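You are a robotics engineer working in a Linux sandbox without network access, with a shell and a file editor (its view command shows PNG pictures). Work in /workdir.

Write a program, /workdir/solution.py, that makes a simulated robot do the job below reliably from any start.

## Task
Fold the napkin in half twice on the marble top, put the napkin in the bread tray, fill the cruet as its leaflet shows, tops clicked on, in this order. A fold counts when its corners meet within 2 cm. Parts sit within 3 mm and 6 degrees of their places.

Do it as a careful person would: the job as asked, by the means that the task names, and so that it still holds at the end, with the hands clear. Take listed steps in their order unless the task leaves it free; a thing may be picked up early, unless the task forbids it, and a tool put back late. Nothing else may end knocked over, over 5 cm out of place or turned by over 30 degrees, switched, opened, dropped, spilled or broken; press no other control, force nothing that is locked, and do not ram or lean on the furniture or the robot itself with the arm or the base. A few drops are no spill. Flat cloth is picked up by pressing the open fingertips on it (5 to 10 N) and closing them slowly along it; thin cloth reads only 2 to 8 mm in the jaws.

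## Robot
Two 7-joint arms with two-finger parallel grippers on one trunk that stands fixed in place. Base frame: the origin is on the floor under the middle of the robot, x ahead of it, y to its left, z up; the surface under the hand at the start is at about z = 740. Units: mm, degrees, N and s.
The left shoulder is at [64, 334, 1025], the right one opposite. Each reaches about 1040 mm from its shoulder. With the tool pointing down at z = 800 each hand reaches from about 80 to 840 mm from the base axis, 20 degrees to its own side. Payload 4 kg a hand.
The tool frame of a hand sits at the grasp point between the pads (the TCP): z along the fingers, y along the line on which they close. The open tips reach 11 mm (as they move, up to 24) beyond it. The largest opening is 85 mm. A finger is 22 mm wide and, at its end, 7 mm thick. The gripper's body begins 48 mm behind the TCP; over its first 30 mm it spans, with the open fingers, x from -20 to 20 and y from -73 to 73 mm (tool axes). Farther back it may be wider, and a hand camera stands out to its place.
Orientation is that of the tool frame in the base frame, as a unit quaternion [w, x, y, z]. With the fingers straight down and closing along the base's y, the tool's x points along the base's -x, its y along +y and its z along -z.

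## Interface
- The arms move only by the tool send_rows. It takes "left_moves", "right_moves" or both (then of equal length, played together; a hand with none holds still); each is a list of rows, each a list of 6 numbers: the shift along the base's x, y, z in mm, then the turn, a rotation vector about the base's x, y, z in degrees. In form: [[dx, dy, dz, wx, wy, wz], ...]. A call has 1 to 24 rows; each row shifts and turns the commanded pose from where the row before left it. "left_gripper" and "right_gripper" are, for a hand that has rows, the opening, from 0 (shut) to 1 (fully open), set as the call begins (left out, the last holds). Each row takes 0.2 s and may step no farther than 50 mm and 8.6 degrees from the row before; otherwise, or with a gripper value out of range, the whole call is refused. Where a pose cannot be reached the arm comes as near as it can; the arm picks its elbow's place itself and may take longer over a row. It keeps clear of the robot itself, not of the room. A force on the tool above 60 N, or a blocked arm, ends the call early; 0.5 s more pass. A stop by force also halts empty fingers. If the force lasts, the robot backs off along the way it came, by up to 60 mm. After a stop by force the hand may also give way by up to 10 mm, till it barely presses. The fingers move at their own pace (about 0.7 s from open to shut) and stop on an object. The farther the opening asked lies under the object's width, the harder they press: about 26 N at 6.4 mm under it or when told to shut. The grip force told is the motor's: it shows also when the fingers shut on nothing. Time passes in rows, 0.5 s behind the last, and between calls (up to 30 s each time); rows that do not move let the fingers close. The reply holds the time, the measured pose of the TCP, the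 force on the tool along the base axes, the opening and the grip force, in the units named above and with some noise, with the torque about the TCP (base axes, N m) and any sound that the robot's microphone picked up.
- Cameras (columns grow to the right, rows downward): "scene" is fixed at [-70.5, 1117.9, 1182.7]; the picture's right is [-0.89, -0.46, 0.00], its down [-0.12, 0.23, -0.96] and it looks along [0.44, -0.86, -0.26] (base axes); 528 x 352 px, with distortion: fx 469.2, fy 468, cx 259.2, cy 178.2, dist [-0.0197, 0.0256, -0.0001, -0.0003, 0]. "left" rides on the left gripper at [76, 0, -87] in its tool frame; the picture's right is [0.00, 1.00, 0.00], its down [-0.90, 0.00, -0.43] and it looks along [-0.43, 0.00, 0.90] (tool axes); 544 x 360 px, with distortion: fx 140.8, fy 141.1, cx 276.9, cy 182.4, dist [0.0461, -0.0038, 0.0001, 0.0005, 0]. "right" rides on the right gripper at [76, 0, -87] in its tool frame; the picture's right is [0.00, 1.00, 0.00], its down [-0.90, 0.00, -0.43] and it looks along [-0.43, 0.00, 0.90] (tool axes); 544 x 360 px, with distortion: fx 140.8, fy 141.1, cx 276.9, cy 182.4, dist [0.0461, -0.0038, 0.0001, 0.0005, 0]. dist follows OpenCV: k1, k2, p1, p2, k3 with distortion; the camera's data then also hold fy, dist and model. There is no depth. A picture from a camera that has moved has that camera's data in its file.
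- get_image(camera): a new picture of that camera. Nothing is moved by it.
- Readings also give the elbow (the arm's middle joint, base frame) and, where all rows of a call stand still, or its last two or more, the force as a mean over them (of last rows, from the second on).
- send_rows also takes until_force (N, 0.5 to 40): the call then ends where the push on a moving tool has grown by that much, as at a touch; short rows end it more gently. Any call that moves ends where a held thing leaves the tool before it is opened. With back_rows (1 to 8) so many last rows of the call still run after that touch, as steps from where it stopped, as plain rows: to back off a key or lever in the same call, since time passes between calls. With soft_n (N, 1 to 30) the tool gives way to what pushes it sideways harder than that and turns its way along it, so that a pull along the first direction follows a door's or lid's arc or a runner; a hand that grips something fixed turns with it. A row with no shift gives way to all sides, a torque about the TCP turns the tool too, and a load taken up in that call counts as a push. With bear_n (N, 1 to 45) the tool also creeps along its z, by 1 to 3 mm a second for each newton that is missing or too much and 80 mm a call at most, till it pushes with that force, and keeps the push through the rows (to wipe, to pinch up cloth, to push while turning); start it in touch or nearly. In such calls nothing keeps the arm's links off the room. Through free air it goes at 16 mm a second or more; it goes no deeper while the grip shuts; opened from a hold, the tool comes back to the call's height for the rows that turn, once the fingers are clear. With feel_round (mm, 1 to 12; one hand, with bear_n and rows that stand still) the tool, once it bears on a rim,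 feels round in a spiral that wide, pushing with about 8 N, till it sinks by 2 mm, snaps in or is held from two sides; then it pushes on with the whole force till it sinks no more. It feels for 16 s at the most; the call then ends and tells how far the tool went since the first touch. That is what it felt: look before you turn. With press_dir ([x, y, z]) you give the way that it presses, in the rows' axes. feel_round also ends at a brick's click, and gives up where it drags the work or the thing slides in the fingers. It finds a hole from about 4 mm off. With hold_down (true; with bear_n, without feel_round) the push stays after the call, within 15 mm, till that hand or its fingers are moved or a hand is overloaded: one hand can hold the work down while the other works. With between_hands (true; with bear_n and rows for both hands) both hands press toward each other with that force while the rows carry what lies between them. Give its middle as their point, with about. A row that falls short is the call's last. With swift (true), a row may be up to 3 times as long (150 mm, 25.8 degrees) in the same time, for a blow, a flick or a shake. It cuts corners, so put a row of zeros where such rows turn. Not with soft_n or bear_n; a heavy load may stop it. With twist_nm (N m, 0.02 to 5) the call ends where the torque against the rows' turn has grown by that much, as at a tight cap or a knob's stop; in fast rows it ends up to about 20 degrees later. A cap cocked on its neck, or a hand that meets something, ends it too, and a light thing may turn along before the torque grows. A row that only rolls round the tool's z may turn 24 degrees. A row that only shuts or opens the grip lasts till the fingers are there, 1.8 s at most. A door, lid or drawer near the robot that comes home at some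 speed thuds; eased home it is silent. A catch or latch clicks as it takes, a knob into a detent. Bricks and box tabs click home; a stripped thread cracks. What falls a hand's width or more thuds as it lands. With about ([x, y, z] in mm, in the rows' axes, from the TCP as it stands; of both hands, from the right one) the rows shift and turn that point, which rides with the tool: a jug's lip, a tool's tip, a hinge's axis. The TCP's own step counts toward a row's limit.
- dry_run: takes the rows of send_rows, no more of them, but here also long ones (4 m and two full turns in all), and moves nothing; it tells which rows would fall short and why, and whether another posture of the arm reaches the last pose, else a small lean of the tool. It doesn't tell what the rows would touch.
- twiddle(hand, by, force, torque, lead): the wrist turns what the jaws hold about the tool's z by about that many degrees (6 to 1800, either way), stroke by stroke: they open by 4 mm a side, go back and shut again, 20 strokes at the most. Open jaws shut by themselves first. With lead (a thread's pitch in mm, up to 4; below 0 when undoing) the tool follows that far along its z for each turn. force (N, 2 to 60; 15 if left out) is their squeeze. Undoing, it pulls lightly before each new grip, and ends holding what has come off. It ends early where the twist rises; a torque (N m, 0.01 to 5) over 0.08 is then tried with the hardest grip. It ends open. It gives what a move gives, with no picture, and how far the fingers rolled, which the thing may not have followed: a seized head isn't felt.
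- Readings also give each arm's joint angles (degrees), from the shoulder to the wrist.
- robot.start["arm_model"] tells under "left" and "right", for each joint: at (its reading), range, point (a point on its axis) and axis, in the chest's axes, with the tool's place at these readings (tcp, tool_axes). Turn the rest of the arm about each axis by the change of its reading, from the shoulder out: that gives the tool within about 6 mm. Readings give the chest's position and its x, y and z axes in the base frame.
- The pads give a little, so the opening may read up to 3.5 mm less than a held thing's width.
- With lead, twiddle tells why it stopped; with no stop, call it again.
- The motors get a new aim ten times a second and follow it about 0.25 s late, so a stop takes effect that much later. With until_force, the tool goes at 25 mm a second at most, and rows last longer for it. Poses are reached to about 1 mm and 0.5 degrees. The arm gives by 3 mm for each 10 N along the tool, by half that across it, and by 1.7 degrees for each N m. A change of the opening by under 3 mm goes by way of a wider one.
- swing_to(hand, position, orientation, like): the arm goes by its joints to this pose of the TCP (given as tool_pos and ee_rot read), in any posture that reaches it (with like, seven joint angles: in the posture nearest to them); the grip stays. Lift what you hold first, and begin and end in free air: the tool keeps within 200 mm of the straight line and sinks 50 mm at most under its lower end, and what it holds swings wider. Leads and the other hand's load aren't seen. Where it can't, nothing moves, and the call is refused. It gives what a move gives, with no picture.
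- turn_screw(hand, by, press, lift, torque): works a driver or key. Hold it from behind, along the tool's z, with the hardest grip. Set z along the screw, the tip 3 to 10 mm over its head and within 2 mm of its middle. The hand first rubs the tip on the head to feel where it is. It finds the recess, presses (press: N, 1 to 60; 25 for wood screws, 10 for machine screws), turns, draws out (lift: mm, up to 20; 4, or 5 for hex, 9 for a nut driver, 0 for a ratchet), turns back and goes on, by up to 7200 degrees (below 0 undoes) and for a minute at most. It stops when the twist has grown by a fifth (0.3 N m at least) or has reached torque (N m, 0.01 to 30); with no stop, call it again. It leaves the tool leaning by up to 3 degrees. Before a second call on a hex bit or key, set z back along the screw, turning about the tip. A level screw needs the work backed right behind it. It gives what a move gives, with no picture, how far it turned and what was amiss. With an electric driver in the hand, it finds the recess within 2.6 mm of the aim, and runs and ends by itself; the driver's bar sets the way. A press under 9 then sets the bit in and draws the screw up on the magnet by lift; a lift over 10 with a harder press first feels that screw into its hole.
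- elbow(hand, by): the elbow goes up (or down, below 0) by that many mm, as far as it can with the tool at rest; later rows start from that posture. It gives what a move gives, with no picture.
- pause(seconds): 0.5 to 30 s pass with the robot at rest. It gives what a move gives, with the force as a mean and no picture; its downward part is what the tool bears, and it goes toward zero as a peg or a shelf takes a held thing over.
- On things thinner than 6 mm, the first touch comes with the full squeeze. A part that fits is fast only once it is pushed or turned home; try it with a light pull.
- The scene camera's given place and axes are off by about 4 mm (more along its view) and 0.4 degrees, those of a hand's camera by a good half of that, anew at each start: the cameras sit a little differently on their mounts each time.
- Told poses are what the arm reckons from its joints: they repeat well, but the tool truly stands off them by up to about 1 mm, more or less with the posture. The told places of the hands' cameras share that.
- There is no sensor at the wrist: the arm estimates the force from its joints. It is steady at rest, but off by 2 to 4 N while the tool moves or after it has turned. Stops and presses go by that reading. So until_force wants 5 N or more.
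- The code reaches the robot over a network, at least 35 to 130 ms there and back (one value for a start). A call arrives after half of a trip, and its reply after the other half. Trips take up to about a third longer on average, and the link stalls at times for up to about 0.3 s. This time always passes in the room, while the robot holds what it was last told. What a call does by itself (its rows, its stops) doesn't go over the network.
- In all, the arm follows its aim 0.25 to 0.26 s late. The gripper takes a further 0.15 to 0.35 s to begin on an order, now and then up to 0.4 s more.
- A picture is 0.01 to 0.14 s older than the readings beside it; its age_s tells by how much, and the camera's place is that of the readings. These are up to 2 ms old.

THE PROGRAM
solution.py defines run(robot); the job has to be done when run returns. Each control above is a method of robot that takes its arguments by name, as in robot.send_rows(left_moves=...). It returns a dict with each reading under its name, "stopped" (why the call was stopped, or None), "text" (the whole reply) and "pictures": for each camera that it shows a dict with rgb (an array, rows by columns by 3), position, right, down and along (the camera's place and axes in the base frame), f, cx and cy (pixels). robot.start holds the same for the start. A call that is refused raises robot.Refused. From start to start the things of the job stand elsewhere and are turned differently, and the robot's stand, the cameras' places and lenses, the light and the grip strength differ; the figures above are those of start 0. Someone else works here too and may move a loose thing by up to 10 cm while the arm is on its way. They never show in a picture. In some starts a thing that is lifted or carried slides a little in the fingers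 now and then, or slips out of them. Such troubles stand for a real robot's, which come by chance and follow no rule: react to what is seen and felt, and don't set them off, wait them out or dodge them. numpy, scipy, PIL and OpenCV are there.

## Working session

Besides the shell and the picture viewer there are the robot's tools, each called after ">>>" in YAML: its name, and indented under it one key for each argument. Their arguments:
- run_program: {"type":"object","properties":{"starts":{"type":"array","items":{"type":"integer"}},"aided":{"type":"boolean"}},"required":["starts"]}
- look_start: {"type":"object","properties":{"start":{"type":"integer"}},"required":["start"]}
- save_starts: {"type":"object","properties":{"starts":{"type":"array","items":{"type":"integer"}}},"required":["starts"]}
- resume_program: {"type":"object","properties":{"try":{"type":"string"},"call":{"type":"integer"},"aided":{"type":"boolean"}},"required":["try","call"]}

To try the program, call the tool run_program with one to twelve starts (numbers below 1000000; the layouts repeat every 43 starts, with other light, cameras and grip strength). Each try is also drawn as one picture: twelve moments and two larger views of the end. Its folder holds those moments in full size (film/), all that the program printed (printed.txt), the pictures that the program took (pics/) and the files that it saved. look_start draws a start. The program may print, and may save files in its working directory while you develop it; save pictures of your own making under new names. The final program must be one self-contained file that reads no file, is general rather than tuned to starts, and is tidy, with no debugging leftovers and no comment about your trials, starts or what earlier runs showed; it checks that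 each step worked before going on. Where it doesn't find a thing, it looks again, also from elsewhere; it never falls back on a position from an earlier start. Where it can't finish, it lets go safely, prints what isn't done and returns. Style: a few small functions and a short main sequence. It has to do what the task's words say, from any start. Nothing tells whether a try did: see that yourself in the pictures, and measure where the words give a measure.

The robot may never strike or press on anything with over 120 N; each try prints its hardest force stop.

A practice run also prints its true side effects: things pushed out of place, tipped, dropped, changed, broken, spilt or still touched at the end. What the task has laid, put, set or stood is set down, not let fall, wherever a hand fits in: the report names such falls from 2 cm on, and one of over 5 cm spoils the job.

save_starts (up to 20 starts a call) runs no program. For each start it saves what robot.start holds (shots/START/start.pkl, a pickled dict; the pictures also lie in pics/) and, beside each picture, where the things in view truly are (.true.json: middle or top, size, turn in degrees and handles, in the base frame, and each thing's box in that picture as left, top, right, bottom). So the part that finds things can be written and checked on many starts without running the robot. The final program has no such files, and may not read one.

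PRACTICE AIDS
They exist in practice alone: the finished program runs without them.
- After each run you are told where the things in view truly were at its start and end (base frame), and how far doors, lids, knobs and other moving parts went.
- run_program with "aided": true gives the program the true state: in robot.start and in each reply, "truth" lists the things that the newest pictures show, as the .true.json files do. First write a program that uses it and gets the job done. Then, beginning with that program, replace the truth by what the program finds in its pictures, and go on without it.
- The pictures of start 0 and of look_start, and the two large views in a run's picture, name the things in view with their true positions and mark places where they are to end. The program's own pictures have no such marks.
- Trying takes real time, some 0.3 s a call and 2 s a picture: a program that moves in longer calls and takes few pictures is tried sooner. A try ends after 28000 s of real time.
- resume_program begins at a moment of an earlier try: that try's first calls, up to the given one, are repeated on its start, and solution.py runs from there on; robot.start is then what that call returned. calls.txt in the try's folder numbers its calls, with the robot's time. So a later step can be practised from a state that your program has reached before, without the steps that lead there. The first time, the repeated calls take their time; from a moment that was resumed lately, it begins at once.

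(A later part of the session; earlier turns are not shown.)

>>> run_program:
  starts: [1044,1045,1046,1047,1048,1049,1050,1051,1052,1053,1054,1055]

```text
start 1044: the program ran to its end; ended at 524 s after 344 calls; force stops 0; side effects: none; picture: runs/057_start1044/film.png
truly, at the start (base frame, mm): napkin middle [584.0, 27.0, 741.0], its own corners [[422.0, 154.0, 741.0], [450.0, -128.0, 741.0], [747.0, -107.0, 741.0], [717.0, 190.0, 741.0]], 100% lying open; marble top top [643.0, -15.0, 740.0], turned -90.0 degrees; tray top [472.0, 288.0, 745.0], turned -91.0 degrees; cruet stand middle [663.0, -267.0, 751.0], turned -14.0 degrees; oil bottle middle [393.0, -352.0, 791.0], turned -79.0 degrees; salt shaker middle [521.0, -200.0, 775.0], turned -160.0 degrees; chilli pot middle [535.0, -281.0, 767.0], turned 5.0 degrees; cheese pot middle [639.0, -399.0, 767.0], turned -162.0 degrees; bottle cap middle [574.0, -426.0, 748.0], turned -95.0 degrees; shaker top middle [517.0, -371.0, 749.0], turned 91.0 degrees; chilli pot lid middle [395.0, -216.0, 747.0], turned 146.0 degrees; cheese pot lid middle [439.0, -438.0, 747.0], turned -14.0 degrees; bread tray middle [472.0, 288.0, 757.0], turned -91.0 degrees
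truly, at the end (base frame, mm): napkin middle [467.0, 314.0, 748.0], its own corners [[524.0, 232.0, 748.0], [527.0, 237.0, 747.0], [527.0, 238.0, 746.0], [523.0, 236.0, 750.0]], 25% lying open; marble top top [643.0, -15.0, 740.0], turned -90.0 degrees; tray top [471.0, 311.0, 745.0], turned -92.0 degrees; cruet stand middle [663.0, -267.0, 751.0], turned -14.0 degrees; oil bottle middle [637.0, -227.0, 797.0], turned -77.0 degrees; salt shaker middle [702.0, -241.0, 781.0], turned -138.0 degrees; chilli pot middle [622.0, -291.0, 773.0], turned -37.0 degrees; cheese pot middle [688.0, -306.0, 773.0], turned -159.0 degrees; bottle cap middle [637.0, -227.0, 845.0], turned -71.0 degrees; shaker top middle [702.0, -241.0, 817.0], turned 93.0 degrees; chilli pot lid middle [622.0, -291.0, 799.0], turned 150.0 degrees; cheese pot lid middle [688.0, -306.0, 799.0], turned -162.0 degrees; bread tray middle [471.0, 311.0, 757.0], turned -92.0 degrees; label middle [588.0, 548.0, 816.0], turned -90.0 degrees; label feeder middle [641.0, 548.0, 777.0], turned -90.0 degrees; mailer right inner wall middle [456.0, 624.0, 741.0], turned to 0.0 degrees (shut 90.0, open 0.0)
truly, parts that move: mailer right inner wall turns from 90 (shut) to 0 (open) degrees: 0 at the start, 0 to 0 on the way, 0 at the end

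start 1045: the program ran to its end; ended at 481 s after 315 calls; force stops 0; side effects: none; picture: runs/057_start1045/film.png
truly, at the start (base frame, mm): napkin middle [524.0, 16.0, 741.0], its own corners [[341.0, 110.0, 741.0], [421.0, -161.0, 741.0], [709.0, -84.0, 741.0], [624.0, 201.0, 741.0]], 100% lying open; marble top top [643.0, -15.0, 740.0], turned -90.0 degrees; tray top [444.0, 313.0, 745.0], turned -75.0 degrees; cruet stand middle [646.0, -365.0, 751.0], turned 5.0 degrees; oil bottle middle [363.0, -427.0, 791.0], turned -60.0 degrees; salt shaker middle [448.0, -194.0, 775.0], turned 168.0 degrees; chilli pot middle [363.0, -299.0, 767.0], turned 158.0 degrees; cheese pot middle [518.0, -401.0, 767.0], turned 84.0 degrees; bottle cap middle [546.0, -245.0, 748.0], turned 82.0 degrees; shaker top middle [368.0, -188.0, 749.0], turned -110.0 degrees; chilli pot lid middle [441.0, -324.0, 747.0], turned 161.0 degrees; cheese pot lid middle [648.0, -231.0, 747.0], turned 38.0 degrees; bread tray middle [444.0, 313.0, 757.0], turned -75.0 degrees
truly, at the end (base frame, mm): napkin middle [441.0, 308.0, 748.0], its own corners [[517.0, 242.0, 748.0], [516.0, 243.0, 746.0], [517.0, 244.0, 746.0], [516.0, 246.0, 751.0]], 25% lying open; marble top top [643.0, -15.0, 740.0], turned -90.0 degrees; tray top [444.0, 313.0, 745.0], turned -75.0 degrees; cruet stand middle [646.0, -365.0, 751.0], turned 5.0 degrees; oil bottle middle [611.0, -337.0, 797.0], turned 2.0 degrees; salt shaker middle [675.0, -330.0, 781.0], turned -152.0 degrees; chilli pot middle [616.0, -401.0, 773.0], turned 156.0 degrees; cheese pot middle [682.0, -395.0, 773.0], turned 82.0 degrees; bottle cap middle [611.0, -337.0, 845.0], turned 82.0 degrees; shaker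 top middle [675.0, -330.0, 817.0], turned -89.0 degrees; chilli pot lid middle [616.0, -401.0, 799.0], turned 179.0 degrees; cheese pot lid middle [682.0, -395.0, 799.0], turned -51.0 degrees; bread tray middle [444.0, 313.0, 757.0], turned -75.0 degrees; label middle [588.0, 548.0, 816.0], turned -90.0 degrees; label feeder middle [641.0, 548.0, 777.0], turned -90.0 degrees; mailer right inner wall middle [456.0, 624.0, 741.0], turned to 0.0 degrees (shut 90.0, open 0.0)
truly, parts that move: mailer right inner wall turns from 90 (shut) to 0 (open) degrees: 0 at the start, 0 to 0 on the way, 0 at the end

start 1046: the program ran to its end; ended at 529 s after 323 calls; force stops 0; side effects: none; picture: runs/057_start1046/film.png
truly, at the start (base frame, mm): napkin middle [665.0, 10.0, 741.0], its own corners [[506.0, 140.0, 741.0], [527.0, -141.0, 741.0], [825.0, -127.0, 741.0], [801.0, 170.0, 741.0]], 99% lying open; marble top top [742.0, -15.0, 740.0], turned -90.0 degrees; tray top [699.0, 308.0, 745.0], turned -88.0 degrees; cruet stand middle [749.0, -252.0, 751.0], turned -112.0 degrees; oil bottle middle [616.0, -276.0, 791.0], turned -42.0 degrees; salt shaker middle [543.0, -317.0, 775.0], turned 47.0 degrees; chilli pot middle [449.0, -136.0, 767.0], turned -115.0 degrees; cheese pot middle [570.0, -430.0, 767.0], turned -119.0 degrees; bottle cap middle [543.0, -247.0, 748.0], turned 76.0 degrees; shaker top middle [551.0, -188.0, 749.0], turned -127.0 degrees; chilli pot lid middle [684.0, -380.0, 747.0], turned -77.0 degrees; cheese pot lid middle [460.0, -368.0, 747.0], turned 100.0 degrees; bread tray middle [699.0, 308.0, 757.0], turned -88.0 degrees
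truly, at the end (base frame, mm): napkin middle [704.0, 297.0, 748.0], its own corners [[647.0, 215.0, 748.0], [648.0, 219.0, 747.0], [649.0, 218.0, 746.0], [653.0, 211.0, 750.0]], 26% lying open; marble top top [742.0, -15.0, 740.0], turned -90.0 degrees; tray top [699.0, 308.0, 745.0], turned -88.0 degrees; cruet stand middle [749.0, -252.0, 751.0], turned -112.0 degrees; oil bottle middle [793.0, -234.0, 797.0], turned -50.0 degrees; salt shaker middle [767.0, -295.0, 781.0], turned 119.0 degrees; chilli pot middle [732.0, -210.0, 773.0], turned -116.0 degrees; cheese pot middle [707.0, -270.0, 773.0], turned -125.0 degrees; bottle cap middle [793.0, -234.0, 845.0], turned 52.0 degrees; shaker top middle [767.0, -295.0, 817.0], turned 70.0 degrees; chilli pot lid middle [732.0, -210.0, 799.0], turned -77.0 degrees; cheese pot lid middle [707.0, -270.0, 799.0], turned 95.0 degrees; bread tray middle [699.0, 308.0, 757.0], turned -88.0 degrees; label middle [688.0, 548.0, 816.0], turned -90.0 degrees; mailer right inner wall middle [556.0, 624.0, 741.0], turned to 0.0 degrees (shut 90.0, open 0.0); label feeder middle [741.0, 548.0, 777.0], turned -90.0 degrees
truly, parts that move: mailer right inner wall turns from 90 (shut) to 0 (open) degrees: 0 at the start, 0 to 0 on the way, 0 at the end

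start 1047: the program ran to its end; ended at 540 s after 333 calls; force stops 0; side effects: none; picture: runs/057_start1047/film.png
truly, at the start (base frame, mm): napkin middle [690.0, 1.0, 741.0], its own corners [[515.0, 109.0, 741.0], [574.0, -167.0, 740.0], [867.0, -114.0, 741.0], [804.0, 177.0, 741.0]], 100% lying open; marble top top [743.0, -15.0, 740.0], turned -90.0 degrees; tray top [767.0, 311.0, 745.0], turned -80.0 degrees; cruet stand middle [754.0, -255.0, 751.0], turned -79.0 degrees; oil bottle middle [527.0, -356.0, 791.0], turned -154.0 degrees; salt shaker middle [561.0, -178.0, 775.0], turned -76.0 degrees; chilli pot middle [450.0, -399.0, 767.0], turned 175.0 degrees; cheese pot middle [623.0, -327.0, 767.0], turned 153.0 degrees; bottle cap middle [494.0, -280.0, 748.0], turned 78.0 degrees; shaker top middle [558.0, -246.0, 749.0], turned -76.0 degrees; chilli pot lid middle [611.0, -424.0, 747.0], turned -40.0 degrees; cheese pot lid middle [522.0, -437.0, 747.0], turned 82.0 degrees; bread tray middle [767.0, 311.0, 757.0], turned -80.0 degrees
truly, at the end (base frame, mm): napkin middle [781.0, 301.0, 749.0], its own corners [[730.0, 213.0, 748.0], [735.0, 218.0, 747.0], [734.0, 217.0, 746.0], [733.0, 212.0, 749.0]], 25% lying open; marble top top [743.0, -15.0, 740.0], turned -90.0 degrees; tray top [767.0, 311.0, 745.0], turned -80.0 degrees; cruet stand middle [754.0, -255.0, 751.0], turned -79.0 degrees; oil bottle middle [780.0, -216.0, 797.0], turned 157.0 degrees; salt shaker middle [791.0, -280.0, 781.0], turned -93.0 degrees; chilli pot middle [715.0, -229.0, 773.0], turned -170.0 degrees; cheese pot middle [729.0, -293.0, 773.0], turned 152.0 degrees; bottle cap middle [780.0, -216.0, 845.0], turned 54.0 degrees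; shaker top middle [791.0, -280.0, 817.0], turned -66.0 degrees; chilli pot lid middle [715.0, -229.0, 799.0], turned -22.0 degrees; cheese pot lid middle [729.0, -293.0, 799.0], turned -138.0 degrees; label middle [688.0, 548.0, 816.0], turned -90.0 degrees; bread tray middle [767.0, 311.0, 757.0], turned -80.0 degrees; mailer right inner wall middle [555.0, 624.0, 741.0], turned to 0.0 degrees (shut 90.0, open 0.0); label feeder middle [741.0, 548.0, 777.0], turned -90.0 degrees
truly, parts that move: mailer right inner wall turns from 90 (shut) to 0 (open) degrees: 0 at the start, 0 to 0 on the way, 0 at the end; mailer right lid wing turns from 90 (shut) to 0 (open) degrees: 0 at the start, 0 to 0 on the way, 0 at the end

start 1048: the program ran to its end; ended at 869 s after 621 calls; force stops 0; side effects: none; picture: runs/057_start1048/film.png
truly, at the start (base frame, mm): napkin middle [540.0, 40.0, 741.0], its own corners [[378.0, 167.0, 741.0], [406.0, -115.0, 741.0], [703.0, -94.0, 741.0], [675.0, 194.0, 741.0]], 99% lying open; marble top top [643.0, -15.0, 740.0], turned -90.0 degrees; tray top [610.0, 327.0, 745.0], turned -119.0 degrees; cruet stand middle [649.0, -234.0, 751.0], turned 125.0 degrees; oil bottle middle [509.0, -340.0, 791.0], turned 13.0 degrees; salt shaker middle [716.0, -452.0, 775.0], turned 43.0 degrees; chilli pot middle [441.0, -367.0, 767.0], turned -79.0 degrees; cheese pot middle [362.0, -353.0, 767.0], turned -81.0 degrees; bottle cap middle [732.0, -378.0, 748.0], turned 52.0 degrees; shaker top middle [381.0, -188.0, 749.0], turned 22.0 degrees; chilli pot lid middle [508.0, -276.0, 747.0], turned 173.0 degrees; cheese pot lid middle [461.0, -433.0, 747.0], turned -9.0 degrees; bread tray middle [610.0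, 327.0, 757.0], turned -119.0 degrees
truly, at the end (base frame, mm): napkin middle [647.0, 363.0, 748.0], its own corners [[694.0, 272.0, 748.0], [694.0, 273.0, 746.0], [695.0, 275.0, 746.0], [650.0, 366.0, 748.0]], 25% lying open; marble top top [643.0, -15.0, 740.0], turned -90.0 degrees; tray top [634.0, 355.0, 745.0], turned -116.0 degrees; cruet stand middle [650.0, -234.0, 751.0], turned 125.0 degrees; oil bottle middle [643.0, -281.0, 797.0], turned -21.0 degrees; salt shaker middle [381.0, -187.0, 775.0], turned -69.0 degrees; chilli pot middle [697.0, -241.0, 773.0], turned -166.0 degrees; cheese pot middle [659.0, -188.0, 773.0], turned -85.0 degrees; bottle cap middle [732.0, -378.0, 748.0], turned 52.0 degrees; shaker top middle [381.0, -187.0, 811.0], turned 17.0 degrees; chilli pot lid middle [697.0, -241.0, 799.0], turned -133.0 degrees; cheese pot lid middle [659.0, -188.0, 799.0], turned -107.0 degrees; bread tray middle [634.0, 355.0, 757.0], turned -116.0 degrees; label middle [588.0, 548.0, 816.0], turned -90.0 degrees; label feeder middle [641.0, 548.0, 777.0], turned -90.0 degrees; mailer right inner wall middle [456.0, 624.0, 741.0], turned to 0.0 degrees (shut 90.0, open 0.0)
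truly, parts that move: mailer right inner wall turns from 90 (shut) to 0 (open) degrees: 0 at the start, 0 to 0 on the way, 0 at the end; mailer right lid wing turns from 90 (shut) to 0 (open) degrees: 0 at the start, 0 to 0 on the way, 0 at the end
Not done: filling the cruet (the shaker top is not in its place)

start 1049: the program ran to its end; ended at 605 s after 423 calls; force stops 0; side effects: none; picture: runs/057_start1049/film.png
truly, at the start (base frame, mm): napkin middle [547.0, -10.0, 741.0], its own corners [[383.0, 115.0, 741.0], [415.0, -166.0, 741.0], [711.0, -141.0, 741.0], [678.0, 154.0, 741.0]], 100% lying open; marble top top [593.0, -65.0, 740.0], turned -90.0 degrees; tray top [439.0, 256.0, 745.0], turned -107.0 degrees; cruet stand middle [624.0, -325.0, 751.0], turned -64.0 degrees; oil bottle middle [322.0, -316.0, 791.0], turned -174.0 degrees; salt shaker middle [318.0, -171.0, 775.0], turned 158.0 degrees; chilli pot middle [487.0, -466.0, 767.0], turned 29.0 degrees; cheese pot middle [409.0, -494.0, 767.0], turned 83.0 degrees; bottle cap middle [603.0, -457.0, 748.0], turned 99.0 degrees; shaker top middle [344.0, -418.0, 749.0], turned -139.0 degrees; chilli pot lid middle [440.0, -327.0, 747.0], turned -24.0 degrees; cheese pot lid middle [442.0, -232.0, 747.0], turned -57.0 degrees; bread tray middle [439.0, 256.0, 757.0], turned -107.0 degrees
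truly, at the end (base frame, mm): napkin middle [454.0, 288.0, 748.0], its own corners [[504.0, 200.0, 750.0], [500.0, 198.0, 746.0], [502.0, 199.0, 746.0], [507.0, 212.0, 753.0]], 26% lying open; marble top top [593.0, -65.0, 740.0], turned -90.0 degrees; tray top [449.0, 291.0, 745.0], turned -106.0 degrees; cruet stand middle [624.0, -325.0, 751.0], turned -64.0 degrees; oil bottle middle [638.0, -280.0, 797.0], turned -138.0 degrees; salt shaker middle [669.0, -340.0, 781.0], turned 157.0 degrees; chilli pot middle [581.0, -309.0, 773.0], turned 72.0 degrees; cheese pot middle [608.0, -369.0, 773.0], turned 24.0 degrees; bottle cap middle [638.0, -280.0, 845.0], turned 125.0 degrees; shaker top middle [669.0, -340.0, 817.0], turned 172.0 degrees; chilli pot lid middle [581.0, -309.0, 799.0], turned 18.0 degrees; cheese pot lid middle [608.0, -369.0, 799.0], turned -105.0 degrees; bread tray middle [449.0, 291.0, 757.0], turned -106.0 degrees; label middle [538.0, 498.0, 816.0], turned -90.0 degrees; label feeder middle [591.0, 498.0, 777.0], turned -90.0 degrees; mailer right inner wall middle [405.0, 574.0, 741.0], turned to 0.0 degrees (shut 90.0, open 0.0)
truly, parts that move: mailer right inner wall turns from 90 (shut) to 0 (open) degrees: 0 at the start, 0 to 0 on the way, 0 at the end

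start 1050: the program ran to its end; ended at 662 s after 421 calls; force stops 0; side effects: none; picture: runs/057_start1050/film.png
truly, at the start (base frame, mm): napkin middle [508.0, -15.0, 741.0], its own corners [[355.0, 123.0, 741.0], [364.0, -160.0, 741.0], [662.0, -159.0, 741.0], [651.0, 138.0, 741.0]], 100% lying open; marble top top [593.0, -65.0, 740.0], turned -90.0 degrees; tray top [469.0, 261.0, 745.0], turned -115.0 degrees; cruet stand middle [576.0, -332.0, 751.0], turned -89.0 degrees; oil bottle middle [655.0, -215.0, 791.0], turned 61.0 degrees; salt shaker middle [428.0, -245.0, 775.0], turned 160.0 degrees; chilli pot middle [522.0, -216.0, 767.0], turned -163.0 degrees; cheese pot middle [449.0, -446.0, 767.0], turned -169.0 degrees; bottle cap middle [372.0, -444.0, 748.0], turned 6.0 degrees; shaker top middle [308.0, -335.0, 749.0], turned -108.0 degrees; chilli pot lid middle [301.0, -430.0, 747.0], turned 34.0 degrees; cheese pot lid middle [558.0, -461.0, 747.0], turned -40.0 degrees; bread tray middle [469.0, 261.0, 757.0], turned -115.0 degrees
truly, at the end (base frame, mm): napkin middle [495.0, 293.0, 748.0], its own corners [[539.0, 203.0, 748.0], [539.0, 204.0, 747.0], [540.0, 206.0, 746.0], [541.0, 207.0, 752.0]], 25% lying open; marble top top [593.0, -65.0, 740.0], turned -90.0 degrees; tray top [483.0, 292.0, 745.0], turned -116.0 degrees; cruet stand middle [577.0, -331.0, 751.0], turned -89.0 degrees; oil bottle middle [608.0, -299.0, 797.0], turned 73.0 degrees; salt shaker middle [610.0, -363.0, 781.0], turned 139.0 degrees; chilli pot middle [543.0, -297.0, 773.0], turned -93.0 degrees; cheese pot middle [544.0, -363.0, 773.0], turned -165.0 degrees; bottle cap middle [608.0, -299.0, 845.0], turned 17.0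 degrees; shaker top middle [610.0, -363.0, 817.0], turned 179.0 degrees; chilli pot lid middle [543.0, -297.0, 799.0], turned 56.0 degrees; cheese pot lid middle [544.0, -363.0, 799.0], turned -24.0 degrees; bread tray middle [483.0, 292.0, 757.0], turned -116.0 degrees; label middle [538.0, 498.0, 816.0], turned -90.0 degrees; label feeder middle [591.0, 498.0, 777.0], turned -90.0 degrees; mailer right inner wall middle [405.0, 574.0, 741.0], turned to 0.0 degrees (shut 90.0, open 0.0)
truly, parts that move: mailer right inner wall turns from 90 (shut) to 0 (open) degrees: 0 at the start, 0 to 0 on the way, 0 at the end

start 1051: the program ran to its end; ended at 654 s after 424 calls; force stops 0; side effects: none; picture: runs/057_start1051/film.png
truly, at the start (base frame, mm): napkin middle [685.0, -31.0, 741.0], its own corners [[532.0, 107.0, 741.0], [543.0, -179.0, 741.0], [837.0, -174.0, 749.0], [825.0, 123.0, 741.0]], 99% lying open; marble top top [743.0, -15.0, 740.0], turned -90.0 degrees; tray top [593.0, 285.0, 745.0], turned -82.0 degrees; cruet stand middle [698.0, -315.0, 751.0], turned -179.0 degrees; oil bottle middle [514.0, -180.0, 791.0], turned -134.0 degrees; salt shaker middle [529.0, -431.0, 775.0], turned 159.0 degrees; chilli pot middle [654.0, -465.0, 767.0], turned -50.0 degrees; cheese pot middle [455.0, -426.0, 767.0], turned 34.0 degrees; bottle cap middle [801.0, -179.0, 748.0], turned -2.0 degrees; shaker top middle [473.0, -279.0, 749.0], turned -24.0 degrees; chilli pot lid middle [546.0, -283.0, 747.0], turned -88.0 degrees; cheese pot lid middle [541.0, -346.0, 747.0], turned 169.0 degrees; bread tray middle [593.0, 285.0, 757.0], turned -82.0 degrees
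truly, at the end (base frame, mm): napkin middle [596.0, 279.0, 751.0], its own corners [[658.0, 204.0, 747.0], [657.0, 204.0, 746.0], [657.0, 204.0, 746.0], [660.0, 207.0, 749.0]], 25% lying open; marble top top [743.0, -15.0, 740.0], turned -90.0 degrees; tray top [593.0, 285.0, 745.0], turned -82.0 degrees; cruet stand middle [699.0, -315.0, 751.0], turned -179.0 degrees; oil bottle middle [732.0, -348.0, 797.0], turned -113.0 degrees; salt shaker middle [667.0, -349.0, 781.0], turned 149.0 degrees; chilli pot middle [732.0, -282.0, 773.0], turned -44.0 degrees; cheese pot middle [666.0, -283.0, 773.0], turned -16.0 degrees; bottle cap middle [732.0, -348.0, 845.0], turned -4.0 degrees; shaker top middle [667.0, -349.0, 817.0], turned -102.0 degrees; chilli pot lid middle [732.0, -282.0, 799.0], turned -75.0 degrees; cheese pot lid middle [666.0, -283.0, 799.0], turned 165.0 degrees; bread tray middle [593.0, 285.0, 757.0], turned -82.0 degrees; label middle [688.0, 548.0, 816.0], turned -90.0 degrees; mailer right inner wall middle [555.0, 624.0, 741.0], turned to 0.0 degrees (shut 90.0, open 0.0); label feeder middle [741.0, 548.0, 777.0], turned -90.0 degrees
truly, parts that move: mailer right inner wall turns from 90 (shut) to 0 (open) degrees: 0 at the start, 0 to 0 on the way, 0 at the end

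start 1052: the program ran to its end; ended at 580 s after 371 calls; force stops 0; side effects: none; picture: runs/057_start1052/film.png
truly, at the start (base frame, mm): napkin middle [635.0, 28.0, 741.0], its own corners [[495.0, 179.0, 741.0], [477.0, -103.0, 741.0], [774.0, -130.0, 741.0], [792.0, 167.0, 741.0]], 100% lying open; marble top top [743.0, -15.0, 740.0], turned -90.0 degrees; tray top [532.0, 331.0, 745.0], turned -89.0 degrees; cruet stand middle [746.0, -369.0, 751.0], turned -39.0 degrees; oil bottle middle [516.0, -263.0, 791.0], turned 169.0 degrees; salt shaker middle [587.0, -187.0, 775.0], turned 48.0 degrees; chilli pot middle [435.0, -377.0, 767.0], turned 97.0 degrees; cheese pot middle [602.0, -431.0, 767.0], turned -87.0 degrees; bottle cap middle [800.0, -150.0, 748.0], turned 3.0 degrees; shaker top middle [512.0, -439.0, 749.0], turned 43.0 degrees; chilli pot lid middle [591.0, -330.0, 747.0], turned -104.0 degrees; cheese pot lid middle [512.0, -370.0, 747.0], turned 178.0 degrees; bread tray middle [532.0, 331.0, 757.0], turned -89.0 degrees
truly, at the end (base frame, mm): napkin middle [518.0, 318.0, 749.0], its own corners [[566.0, 239.0, 764.0], [561.0, 237.0, 763.0], [562.0, 237.0, 760.0], [571.0, 242.0, 763.0]], 25% lying open; marble top top [743.0, -15.0, 740.0], turned -90.0 degrees; tray top [532.0, 331.0, 745.0], turned -89.0 degrees; cruet stand middle [746.0, -369.0, 751.0], turned -39.0 degrees; oil bottle middle [743.0, -323.0, 797.0], turned 156.0 degrees; salt shaker middle [792.0, -363.0, 781.0], turned 38.0 degrees; chilli pot middle [701.0, -374.0, 773.0], turned 49.0 degrees; cheese pot middle [753.0, -416.0, 773.0], turned -63.0 degrees; bottle cap middle [743.0, -323.0, 845.0], turned -1.0 degrees;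 shaker top middle [792.0, -363.0, 817.0], turned 89.0 degrees; chilli pot lid middle [701.0, -374.0, 799.0], turned -127.0 degrees; cheese pot lid middle [753.0, -416.0, 799.0], turned -130.0 degrees; bread tray middle [532.0, 331.0, 757.0], turned -89.0 degrees; label middle [688.0, 548.0, 816.0], turned -90.0 degrees; mailer right inner wall middle [556.0, 624.0, 741.0], turned to 0.0 degrees (shut 90.0, open 0.0); label feeder middle [741.0, 548.0, 777.0], turned -90.0 degrees
truly, parts that move: mailer right inner wall turns from 90 (shut) to 0 (open) degrees: 0 at the start, 0 to 0 on the way, 0 at the end

start 1053: the program ran to its end; ended at 502 s after 326 calls; force stops 0; side effects: none; picture: runs/057_start1053/film.png
truly, at the start (base frame, mm): napkin middle [442.0, 41.0, 741.0], its own corners [[279.0, 167.0, 741.0], [309.0, -115.0, 741.0], [606.0, -91.0, 741.0], [574.0, 205.0, 741.0]], 100% lying open; marble top top [543.0, -15.0, 740.0], turned -90.0 degrees; tray top [590.0, 335.0, 745.0], turned -77.0 degrees; cruet stand middle [547.0, -408.0, 751.0], turned 92.0 degrees; oil bottle middle [375.0, -407.0, 791.0], turned -45.0 degrees; salt shaker middle [578.0, -269.0, 775.0], turned -116.0 degrees; chilli pot middle [569.0, -187.0, 767.0], turned -90.0 degrees; cheese pot middle [388.0, -285.0, 767.0], turned -170.0 degrees; bottle cap middle [469.0, -183.0, 748.0], turned 119.0 degrees; shaker top middle [290.0, -145.0, 749.0], turned 34.0 degrees; chilli pot lid middle [322.0, -243.0, 747.0], turned 89.0 degrees; cheese pot lid middle [514.0, -246.0, 747.0], turned -180.0 degrees; bread tray middle [590.0, 335.0, 757.0], turned -77.0 degrees; cruet leaflet middle [754.0, -205.0, 873.0], turned -93.0 degrees
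truly, at the end (base frame, mm): napkin middle [569.0, 355.0, 748.0], its own corners [[503.0, 280.0, 748.0], [502.0, 284.0, 747.0], [502.0, 285.0, 746.0], [510.0, 277.0, 749.0]], 26% lying open; marble top top [543.0, -15.0, 740.0], turned -90.0 degrees; tray top [585.0, 349.0, 745.0], turned -78.0 degrees; cruet stand middle [547.0, -408.0, 751.0], turned 92.0 degrees; oil bottle middle [517.0, -443.0, 797.0], turned 15.0 degrees; salt shaker middle [512.0, -377.0, 781.0], turned -142.0 degrees; chilli pot middle [583.0, -440.0, 773.0], turned -53.0 degrees; cheese pot middle [580.0, -374.0, 773.0], turned -167.0 degrees; bottle cap middle [517.0, -443.0, 845.0], turned -179.0 degrees; shaker top middle [512.0, -377.0, 817.0], turned 55.0 degrees; chilli pot lid middle [583.0, -440.0, 799.0], turned 114.0 degrees; cheese pot lid middle [580.0, -374.0, 799.0], turned 106.0 degrees; bread tray middle [585.0, 349.0, 757.0], turned -78.0 degrees; label middle [488.0, 548.0, 816.0], turned -90.0 degrees; label feeder middle [541.0, 548.0, 777.0], turned -90.0 degrees; cruet leaflet middle [754.0, -205.0, 873.0], turned -93.0 degrees
truly, parts that move: mailer right inner wall turns from 90 (shut) to 0 (open) degrees: 0 at the start, 0 to 0 on the way, 0 at the end; mailer right wall top turns from 90 (shut) to 0 (open) degrees: 0 at the start, 0 to 0 on the way, 0 at the end

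start 1054: the program ran to its end; ended at 826 s after 514 calls; force stops 0; side effects: none; picture: runs/057_start1054/film.png
truly, at the start (base frame, mm): napkin middle [648.0, 29.0, 741.0], its own corners [[491.0, 161.0, 741.0], [508.0, -121.0, 741.0], [805.0, -111.0, 741.0], [787.0, 186.0, 741.0]], 100% lying open; marble top top [743.0, -15.0, 740.0], turned -90.0 degrees; tray top [535.0, 332.0, 745.0], turned -87.0 degrees; cruet stand middle [740.0, -283.0, 751.0], turned -89.0 degrees; oil bottle middle [524.0, -360.0, 791.0], turned 127.0 degrees; salt shaker middle [458.0, -105.0, 775.0], turned 30.0 degrees; chilli pot middle [705.0, -402.0, 767.0], turned -136.0 degrees; cheese pot middle [611.0, -218.0, 767.0], turned 172.0 degrees; bottle cap middle [503.0, -245.0, 748.0], turned 173.0 degrees; shaker top middle [618.0, -327.0, 749.0], turned -63.0 degrees; chilli pot lid middle [636.0, -427.0, 747.0], turned 96.0 degrees; cheese pot lid middle [699.0, -162.0, 747.0], turned 86.0 degrees; bread tray middle [535.0, 332.0, 757.0], turned -87.0 degrees
truly, at the end (base frame, mm): napkin middle [533.0, 338.0, 748.0], its own corners [[606.0, 265.0, 748.0], [601.0, 264.0, 746.0], [601.0, 266.0, 746.0], [518.0, 349.0, 748.0]], 25% lying open; marble top top [743.0, -15.0, 740.0], turned -90.0 degrees; tray top [535.0, 332.0, 745.0], turned -87.0 degrees; cruet stand middle [741.0, -283.0, 751.0], turned -89.0 degrees; oil bottle middle [775.0, -249.0, 797.0], turned -34.0 degrees; salt shaker middle [773.0, -315.0, 781.0], turned -100.0 degrees; chilli pot middle [707.0, -250.0, 773.0], turned -124.0 degrees; cheese pot middle [709.0, -317.0, 773.0], turned -179.0 degrees; bottle cap middle [775.0, -249.0, 845.0], turned 13.0 degrees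; shaker top middle [773.0, -315.0, 817.0], turned 131.0 degrees; chilli pot lid middle [707.0, -250.0, 799.0], turned 107.0 degrees; cheese pot lid middle [709.0, -317.0, 799.0], turned 82.0 degrees; bread tray middle [535.0, 332.0, 757.0], turned -87.0 degrees; label middle [688.0, 548.0, 816.0], turned -90.0 degrees; mailer right inner wall middle [555.0, 624.0, 741.0], turned to 0.0 degrees (shut 90.0, open 0.0); label feeder middle [741.0, 548.0, 777.0], turned -90.0 degrees
truly, parts that move: mailer right inner wall turns from 90 (shut) to 0 (open) degrees: 0 at the start, 0 to 0 on the way, 0 at the end; mailer right wall top turns from 90 (shut) to 0 (open) degrees: 0 at the start, 0 to 0 on the way, 0 at the end

start 1055: the program ran to its end; ended at 604 s after 401 calls; force stops 0; side effects: none; picture: runs/057_start1055/film.png
truly, at the start (base frame, mm): napkin middle [593.0, 20.0, 741.0], its own corners [[423.0, 136.0, 741.0], [467.0, -142.0, 741.0], [763.0, -105.0, 741.0], [715.0, 189.0, 741.0]], 100% lying open; marble top top [742.0, -15.0, 740.0], turned -90.0 degrees; tray top [759.0, 367.0, 745.0], turned -87.0 degrees; cruet stand middle [755.0, -317.0, 751.0], turned 90.0 degrees; oil bottle middle [570.0, -256.0, 791.0], turned 25.0 degrees; salt shaker middle [450.0, -83.0, 775.0], turned -18.0 degrees; chilli pot middle [466.0, -431.0, 767.0], turned -126.0 degrees; cheese pot middle [769.0, -175.0, 767.0], turned -173.0 degrees; bottle cap middle [647.0, -205.0, 748.0], turned -127.0 degrees; shaker top middle [603.0, -421.0, 749.0], turned -90.0 degrees; chilli pot lid middle [463.0, -291.0, 747.0], turned -46.0 degrees; cheese pot lid middle [591.0, -334.0, 747.0], turned 148.0 degrees
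truly, at the end (base frame, mm): napkin middle [775.0, 362.0, 749.0], its own corners [[720.0, 280.0, 750.0], [720.0, 277.0, 747.0], [721.0, 276.0, 746.0], [727.0, 283.0, 752.0]], 25% lying open; marble top top [742.0, -15.0, 740.0], turned -90.0 degrees; tray top [759.0, 367.0, 745.0], turned -87.0 degrees; cruet stand middle [755.0, -317.0, 751.0], turned 90.0 degrees; oil bottle middle [721.0, -351.0, 797.0], turned 31.0 degrees; salt shaker middle [723.0, -283.0, 781.0], turned -41.0 degrees; chilli pot middle [786.0, -350.0, 773.0], turned 56.0 degrees; cheese pot middle [788.0, -283.0, 773.0], turned 178.0 degrees; bottle cap middle [721.0, -351.0, 845.0], turned -110.0 degrees; shaker top middle [723.0, -283.0, 817.0], turned -81.0 degrees; chilli pot lid middle [786.0, -350.0, 799.0], turned -39.0 degrees; cheese pot lid middle [788.0, -283.0, 799.0], turned 161.0 degrees; label middle [688.0, 548.0, 816.0], turned -90.0 degrees; bread tray middle [759.0, 367.0, 757.0], turned -87.0 degrees; mailer right inner wall middle [556.0, 624.0, 741.0], turned to 0.0 degrees (shut 90.0, open 0.0); label feeder middle [741.0, 548.0, 777.0], turned -90.0 degrees
truly, parts that move: mailer right inner wall turns from 90 (shut) to 0 (open) degrees: 0 at the start, 0 to 0 on the way, 0 at the end; mailer right wall top turns from 90 (shut) to 0 (open) degrees: 0 at the start, 0 to 0 on the way, 0 at the end; mailer right back ear turns from 90 (shut) to 0 (open) degrees: 0 at the start, 0 to 0 on the way, 0 at the end; mailer right lid wing turns from 90 (shut) to 0 (open) degrees: 0 at the start, 0 to 0 on the way, 0 at the end
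```

```bash
cd /workdir && for s in 1048 1054 1049 1050 1051 1055; do echo == $s; cat runs/057_start$s/printed.txt; done; ls runs/057_start1048 runs/057_start1048/pics | head -150
```

```text
== 1048
Not done: filling the cruet (the shaker top is not in its place)
== 1054
== 1049
== 1050
== 1051
== 1055
runs/057_start1048:
calls.txt
film
film.png
pics
printed.txt
solution.py

runs/057_start1048/pics:
000_left.json
000_left.png
000_right.json
000_right.png
000_scene.json
000_scene.png
005_left.json
005_left.png
006_right.json
006_right.png
008_right.json
008_right.png
012_right.json
012_right.png
014_right.json
014_right.png
017_right.json
017_right.png
020_right.json
020_right.png
022_right.json
022_right.png
025_right.json
025_right.png
027_right.json
027_right.png
029_right.json
029_right.png
031_right.json
031_right.png
037_right.json
037_right.png
039_right.json
039_right.png
044_left.json
044_left.png
046_left.json
046_left.png
049_left.json
049_left.png
051_left.json
051_left.png
053_left.json
053_left.png
055_left.json
055_left.png
065_left.json
065_left.png
067_left.json
067_left.png
069_left.json
069_left.png
073_left.json
073_left.png
074_right.json
074_right.png
087_left.json
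087_left.png
088_right.json
088_right.png
099_left.json
099_left.png
101_left.json
101_left.png
114_left.json
114_left.png
124_left.json
124_left.png
126_left.json
126_left.png
129_left.json
129_left.png
131_left.json
131_left.png
153_left.json
153_left.png
157_right.json
157_right.png
160_right.json
160_right.png
163_right.json
163_right.png
166_right.json
166_right.png
168_right.json
168_right.png
170_right.json
170_right.png
173_right.json
173_right.png
177_right.json
177_right.png
184_right.json
184_right.png
194_right.json
194_right.png
198_right.json
198_right.png
206_right.json
206_right.png
208_right.json
208_right.png
211_right.json
211_right.png
213_right.json
213_right.png
215_right.json
215_right.png
217_right.json
217_right.png
242_right.json
242_right.png
274_right.json
274_right.png
277_right.json
277_right.png
286_right.json
286_right.png
299_right.json
299_right.png
302_right.json
302_right.png
309_right.json
309_right.png
319_right.json
319_right.png
322_right.json
322_right.png
329_right.json
329_right.png
339_right.json
339_right.png
342_right.json
342_right.png
349_right.json
349_right.png
360_right.json
360_right.png
363_right.json
363_right.png
371_right.json
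```

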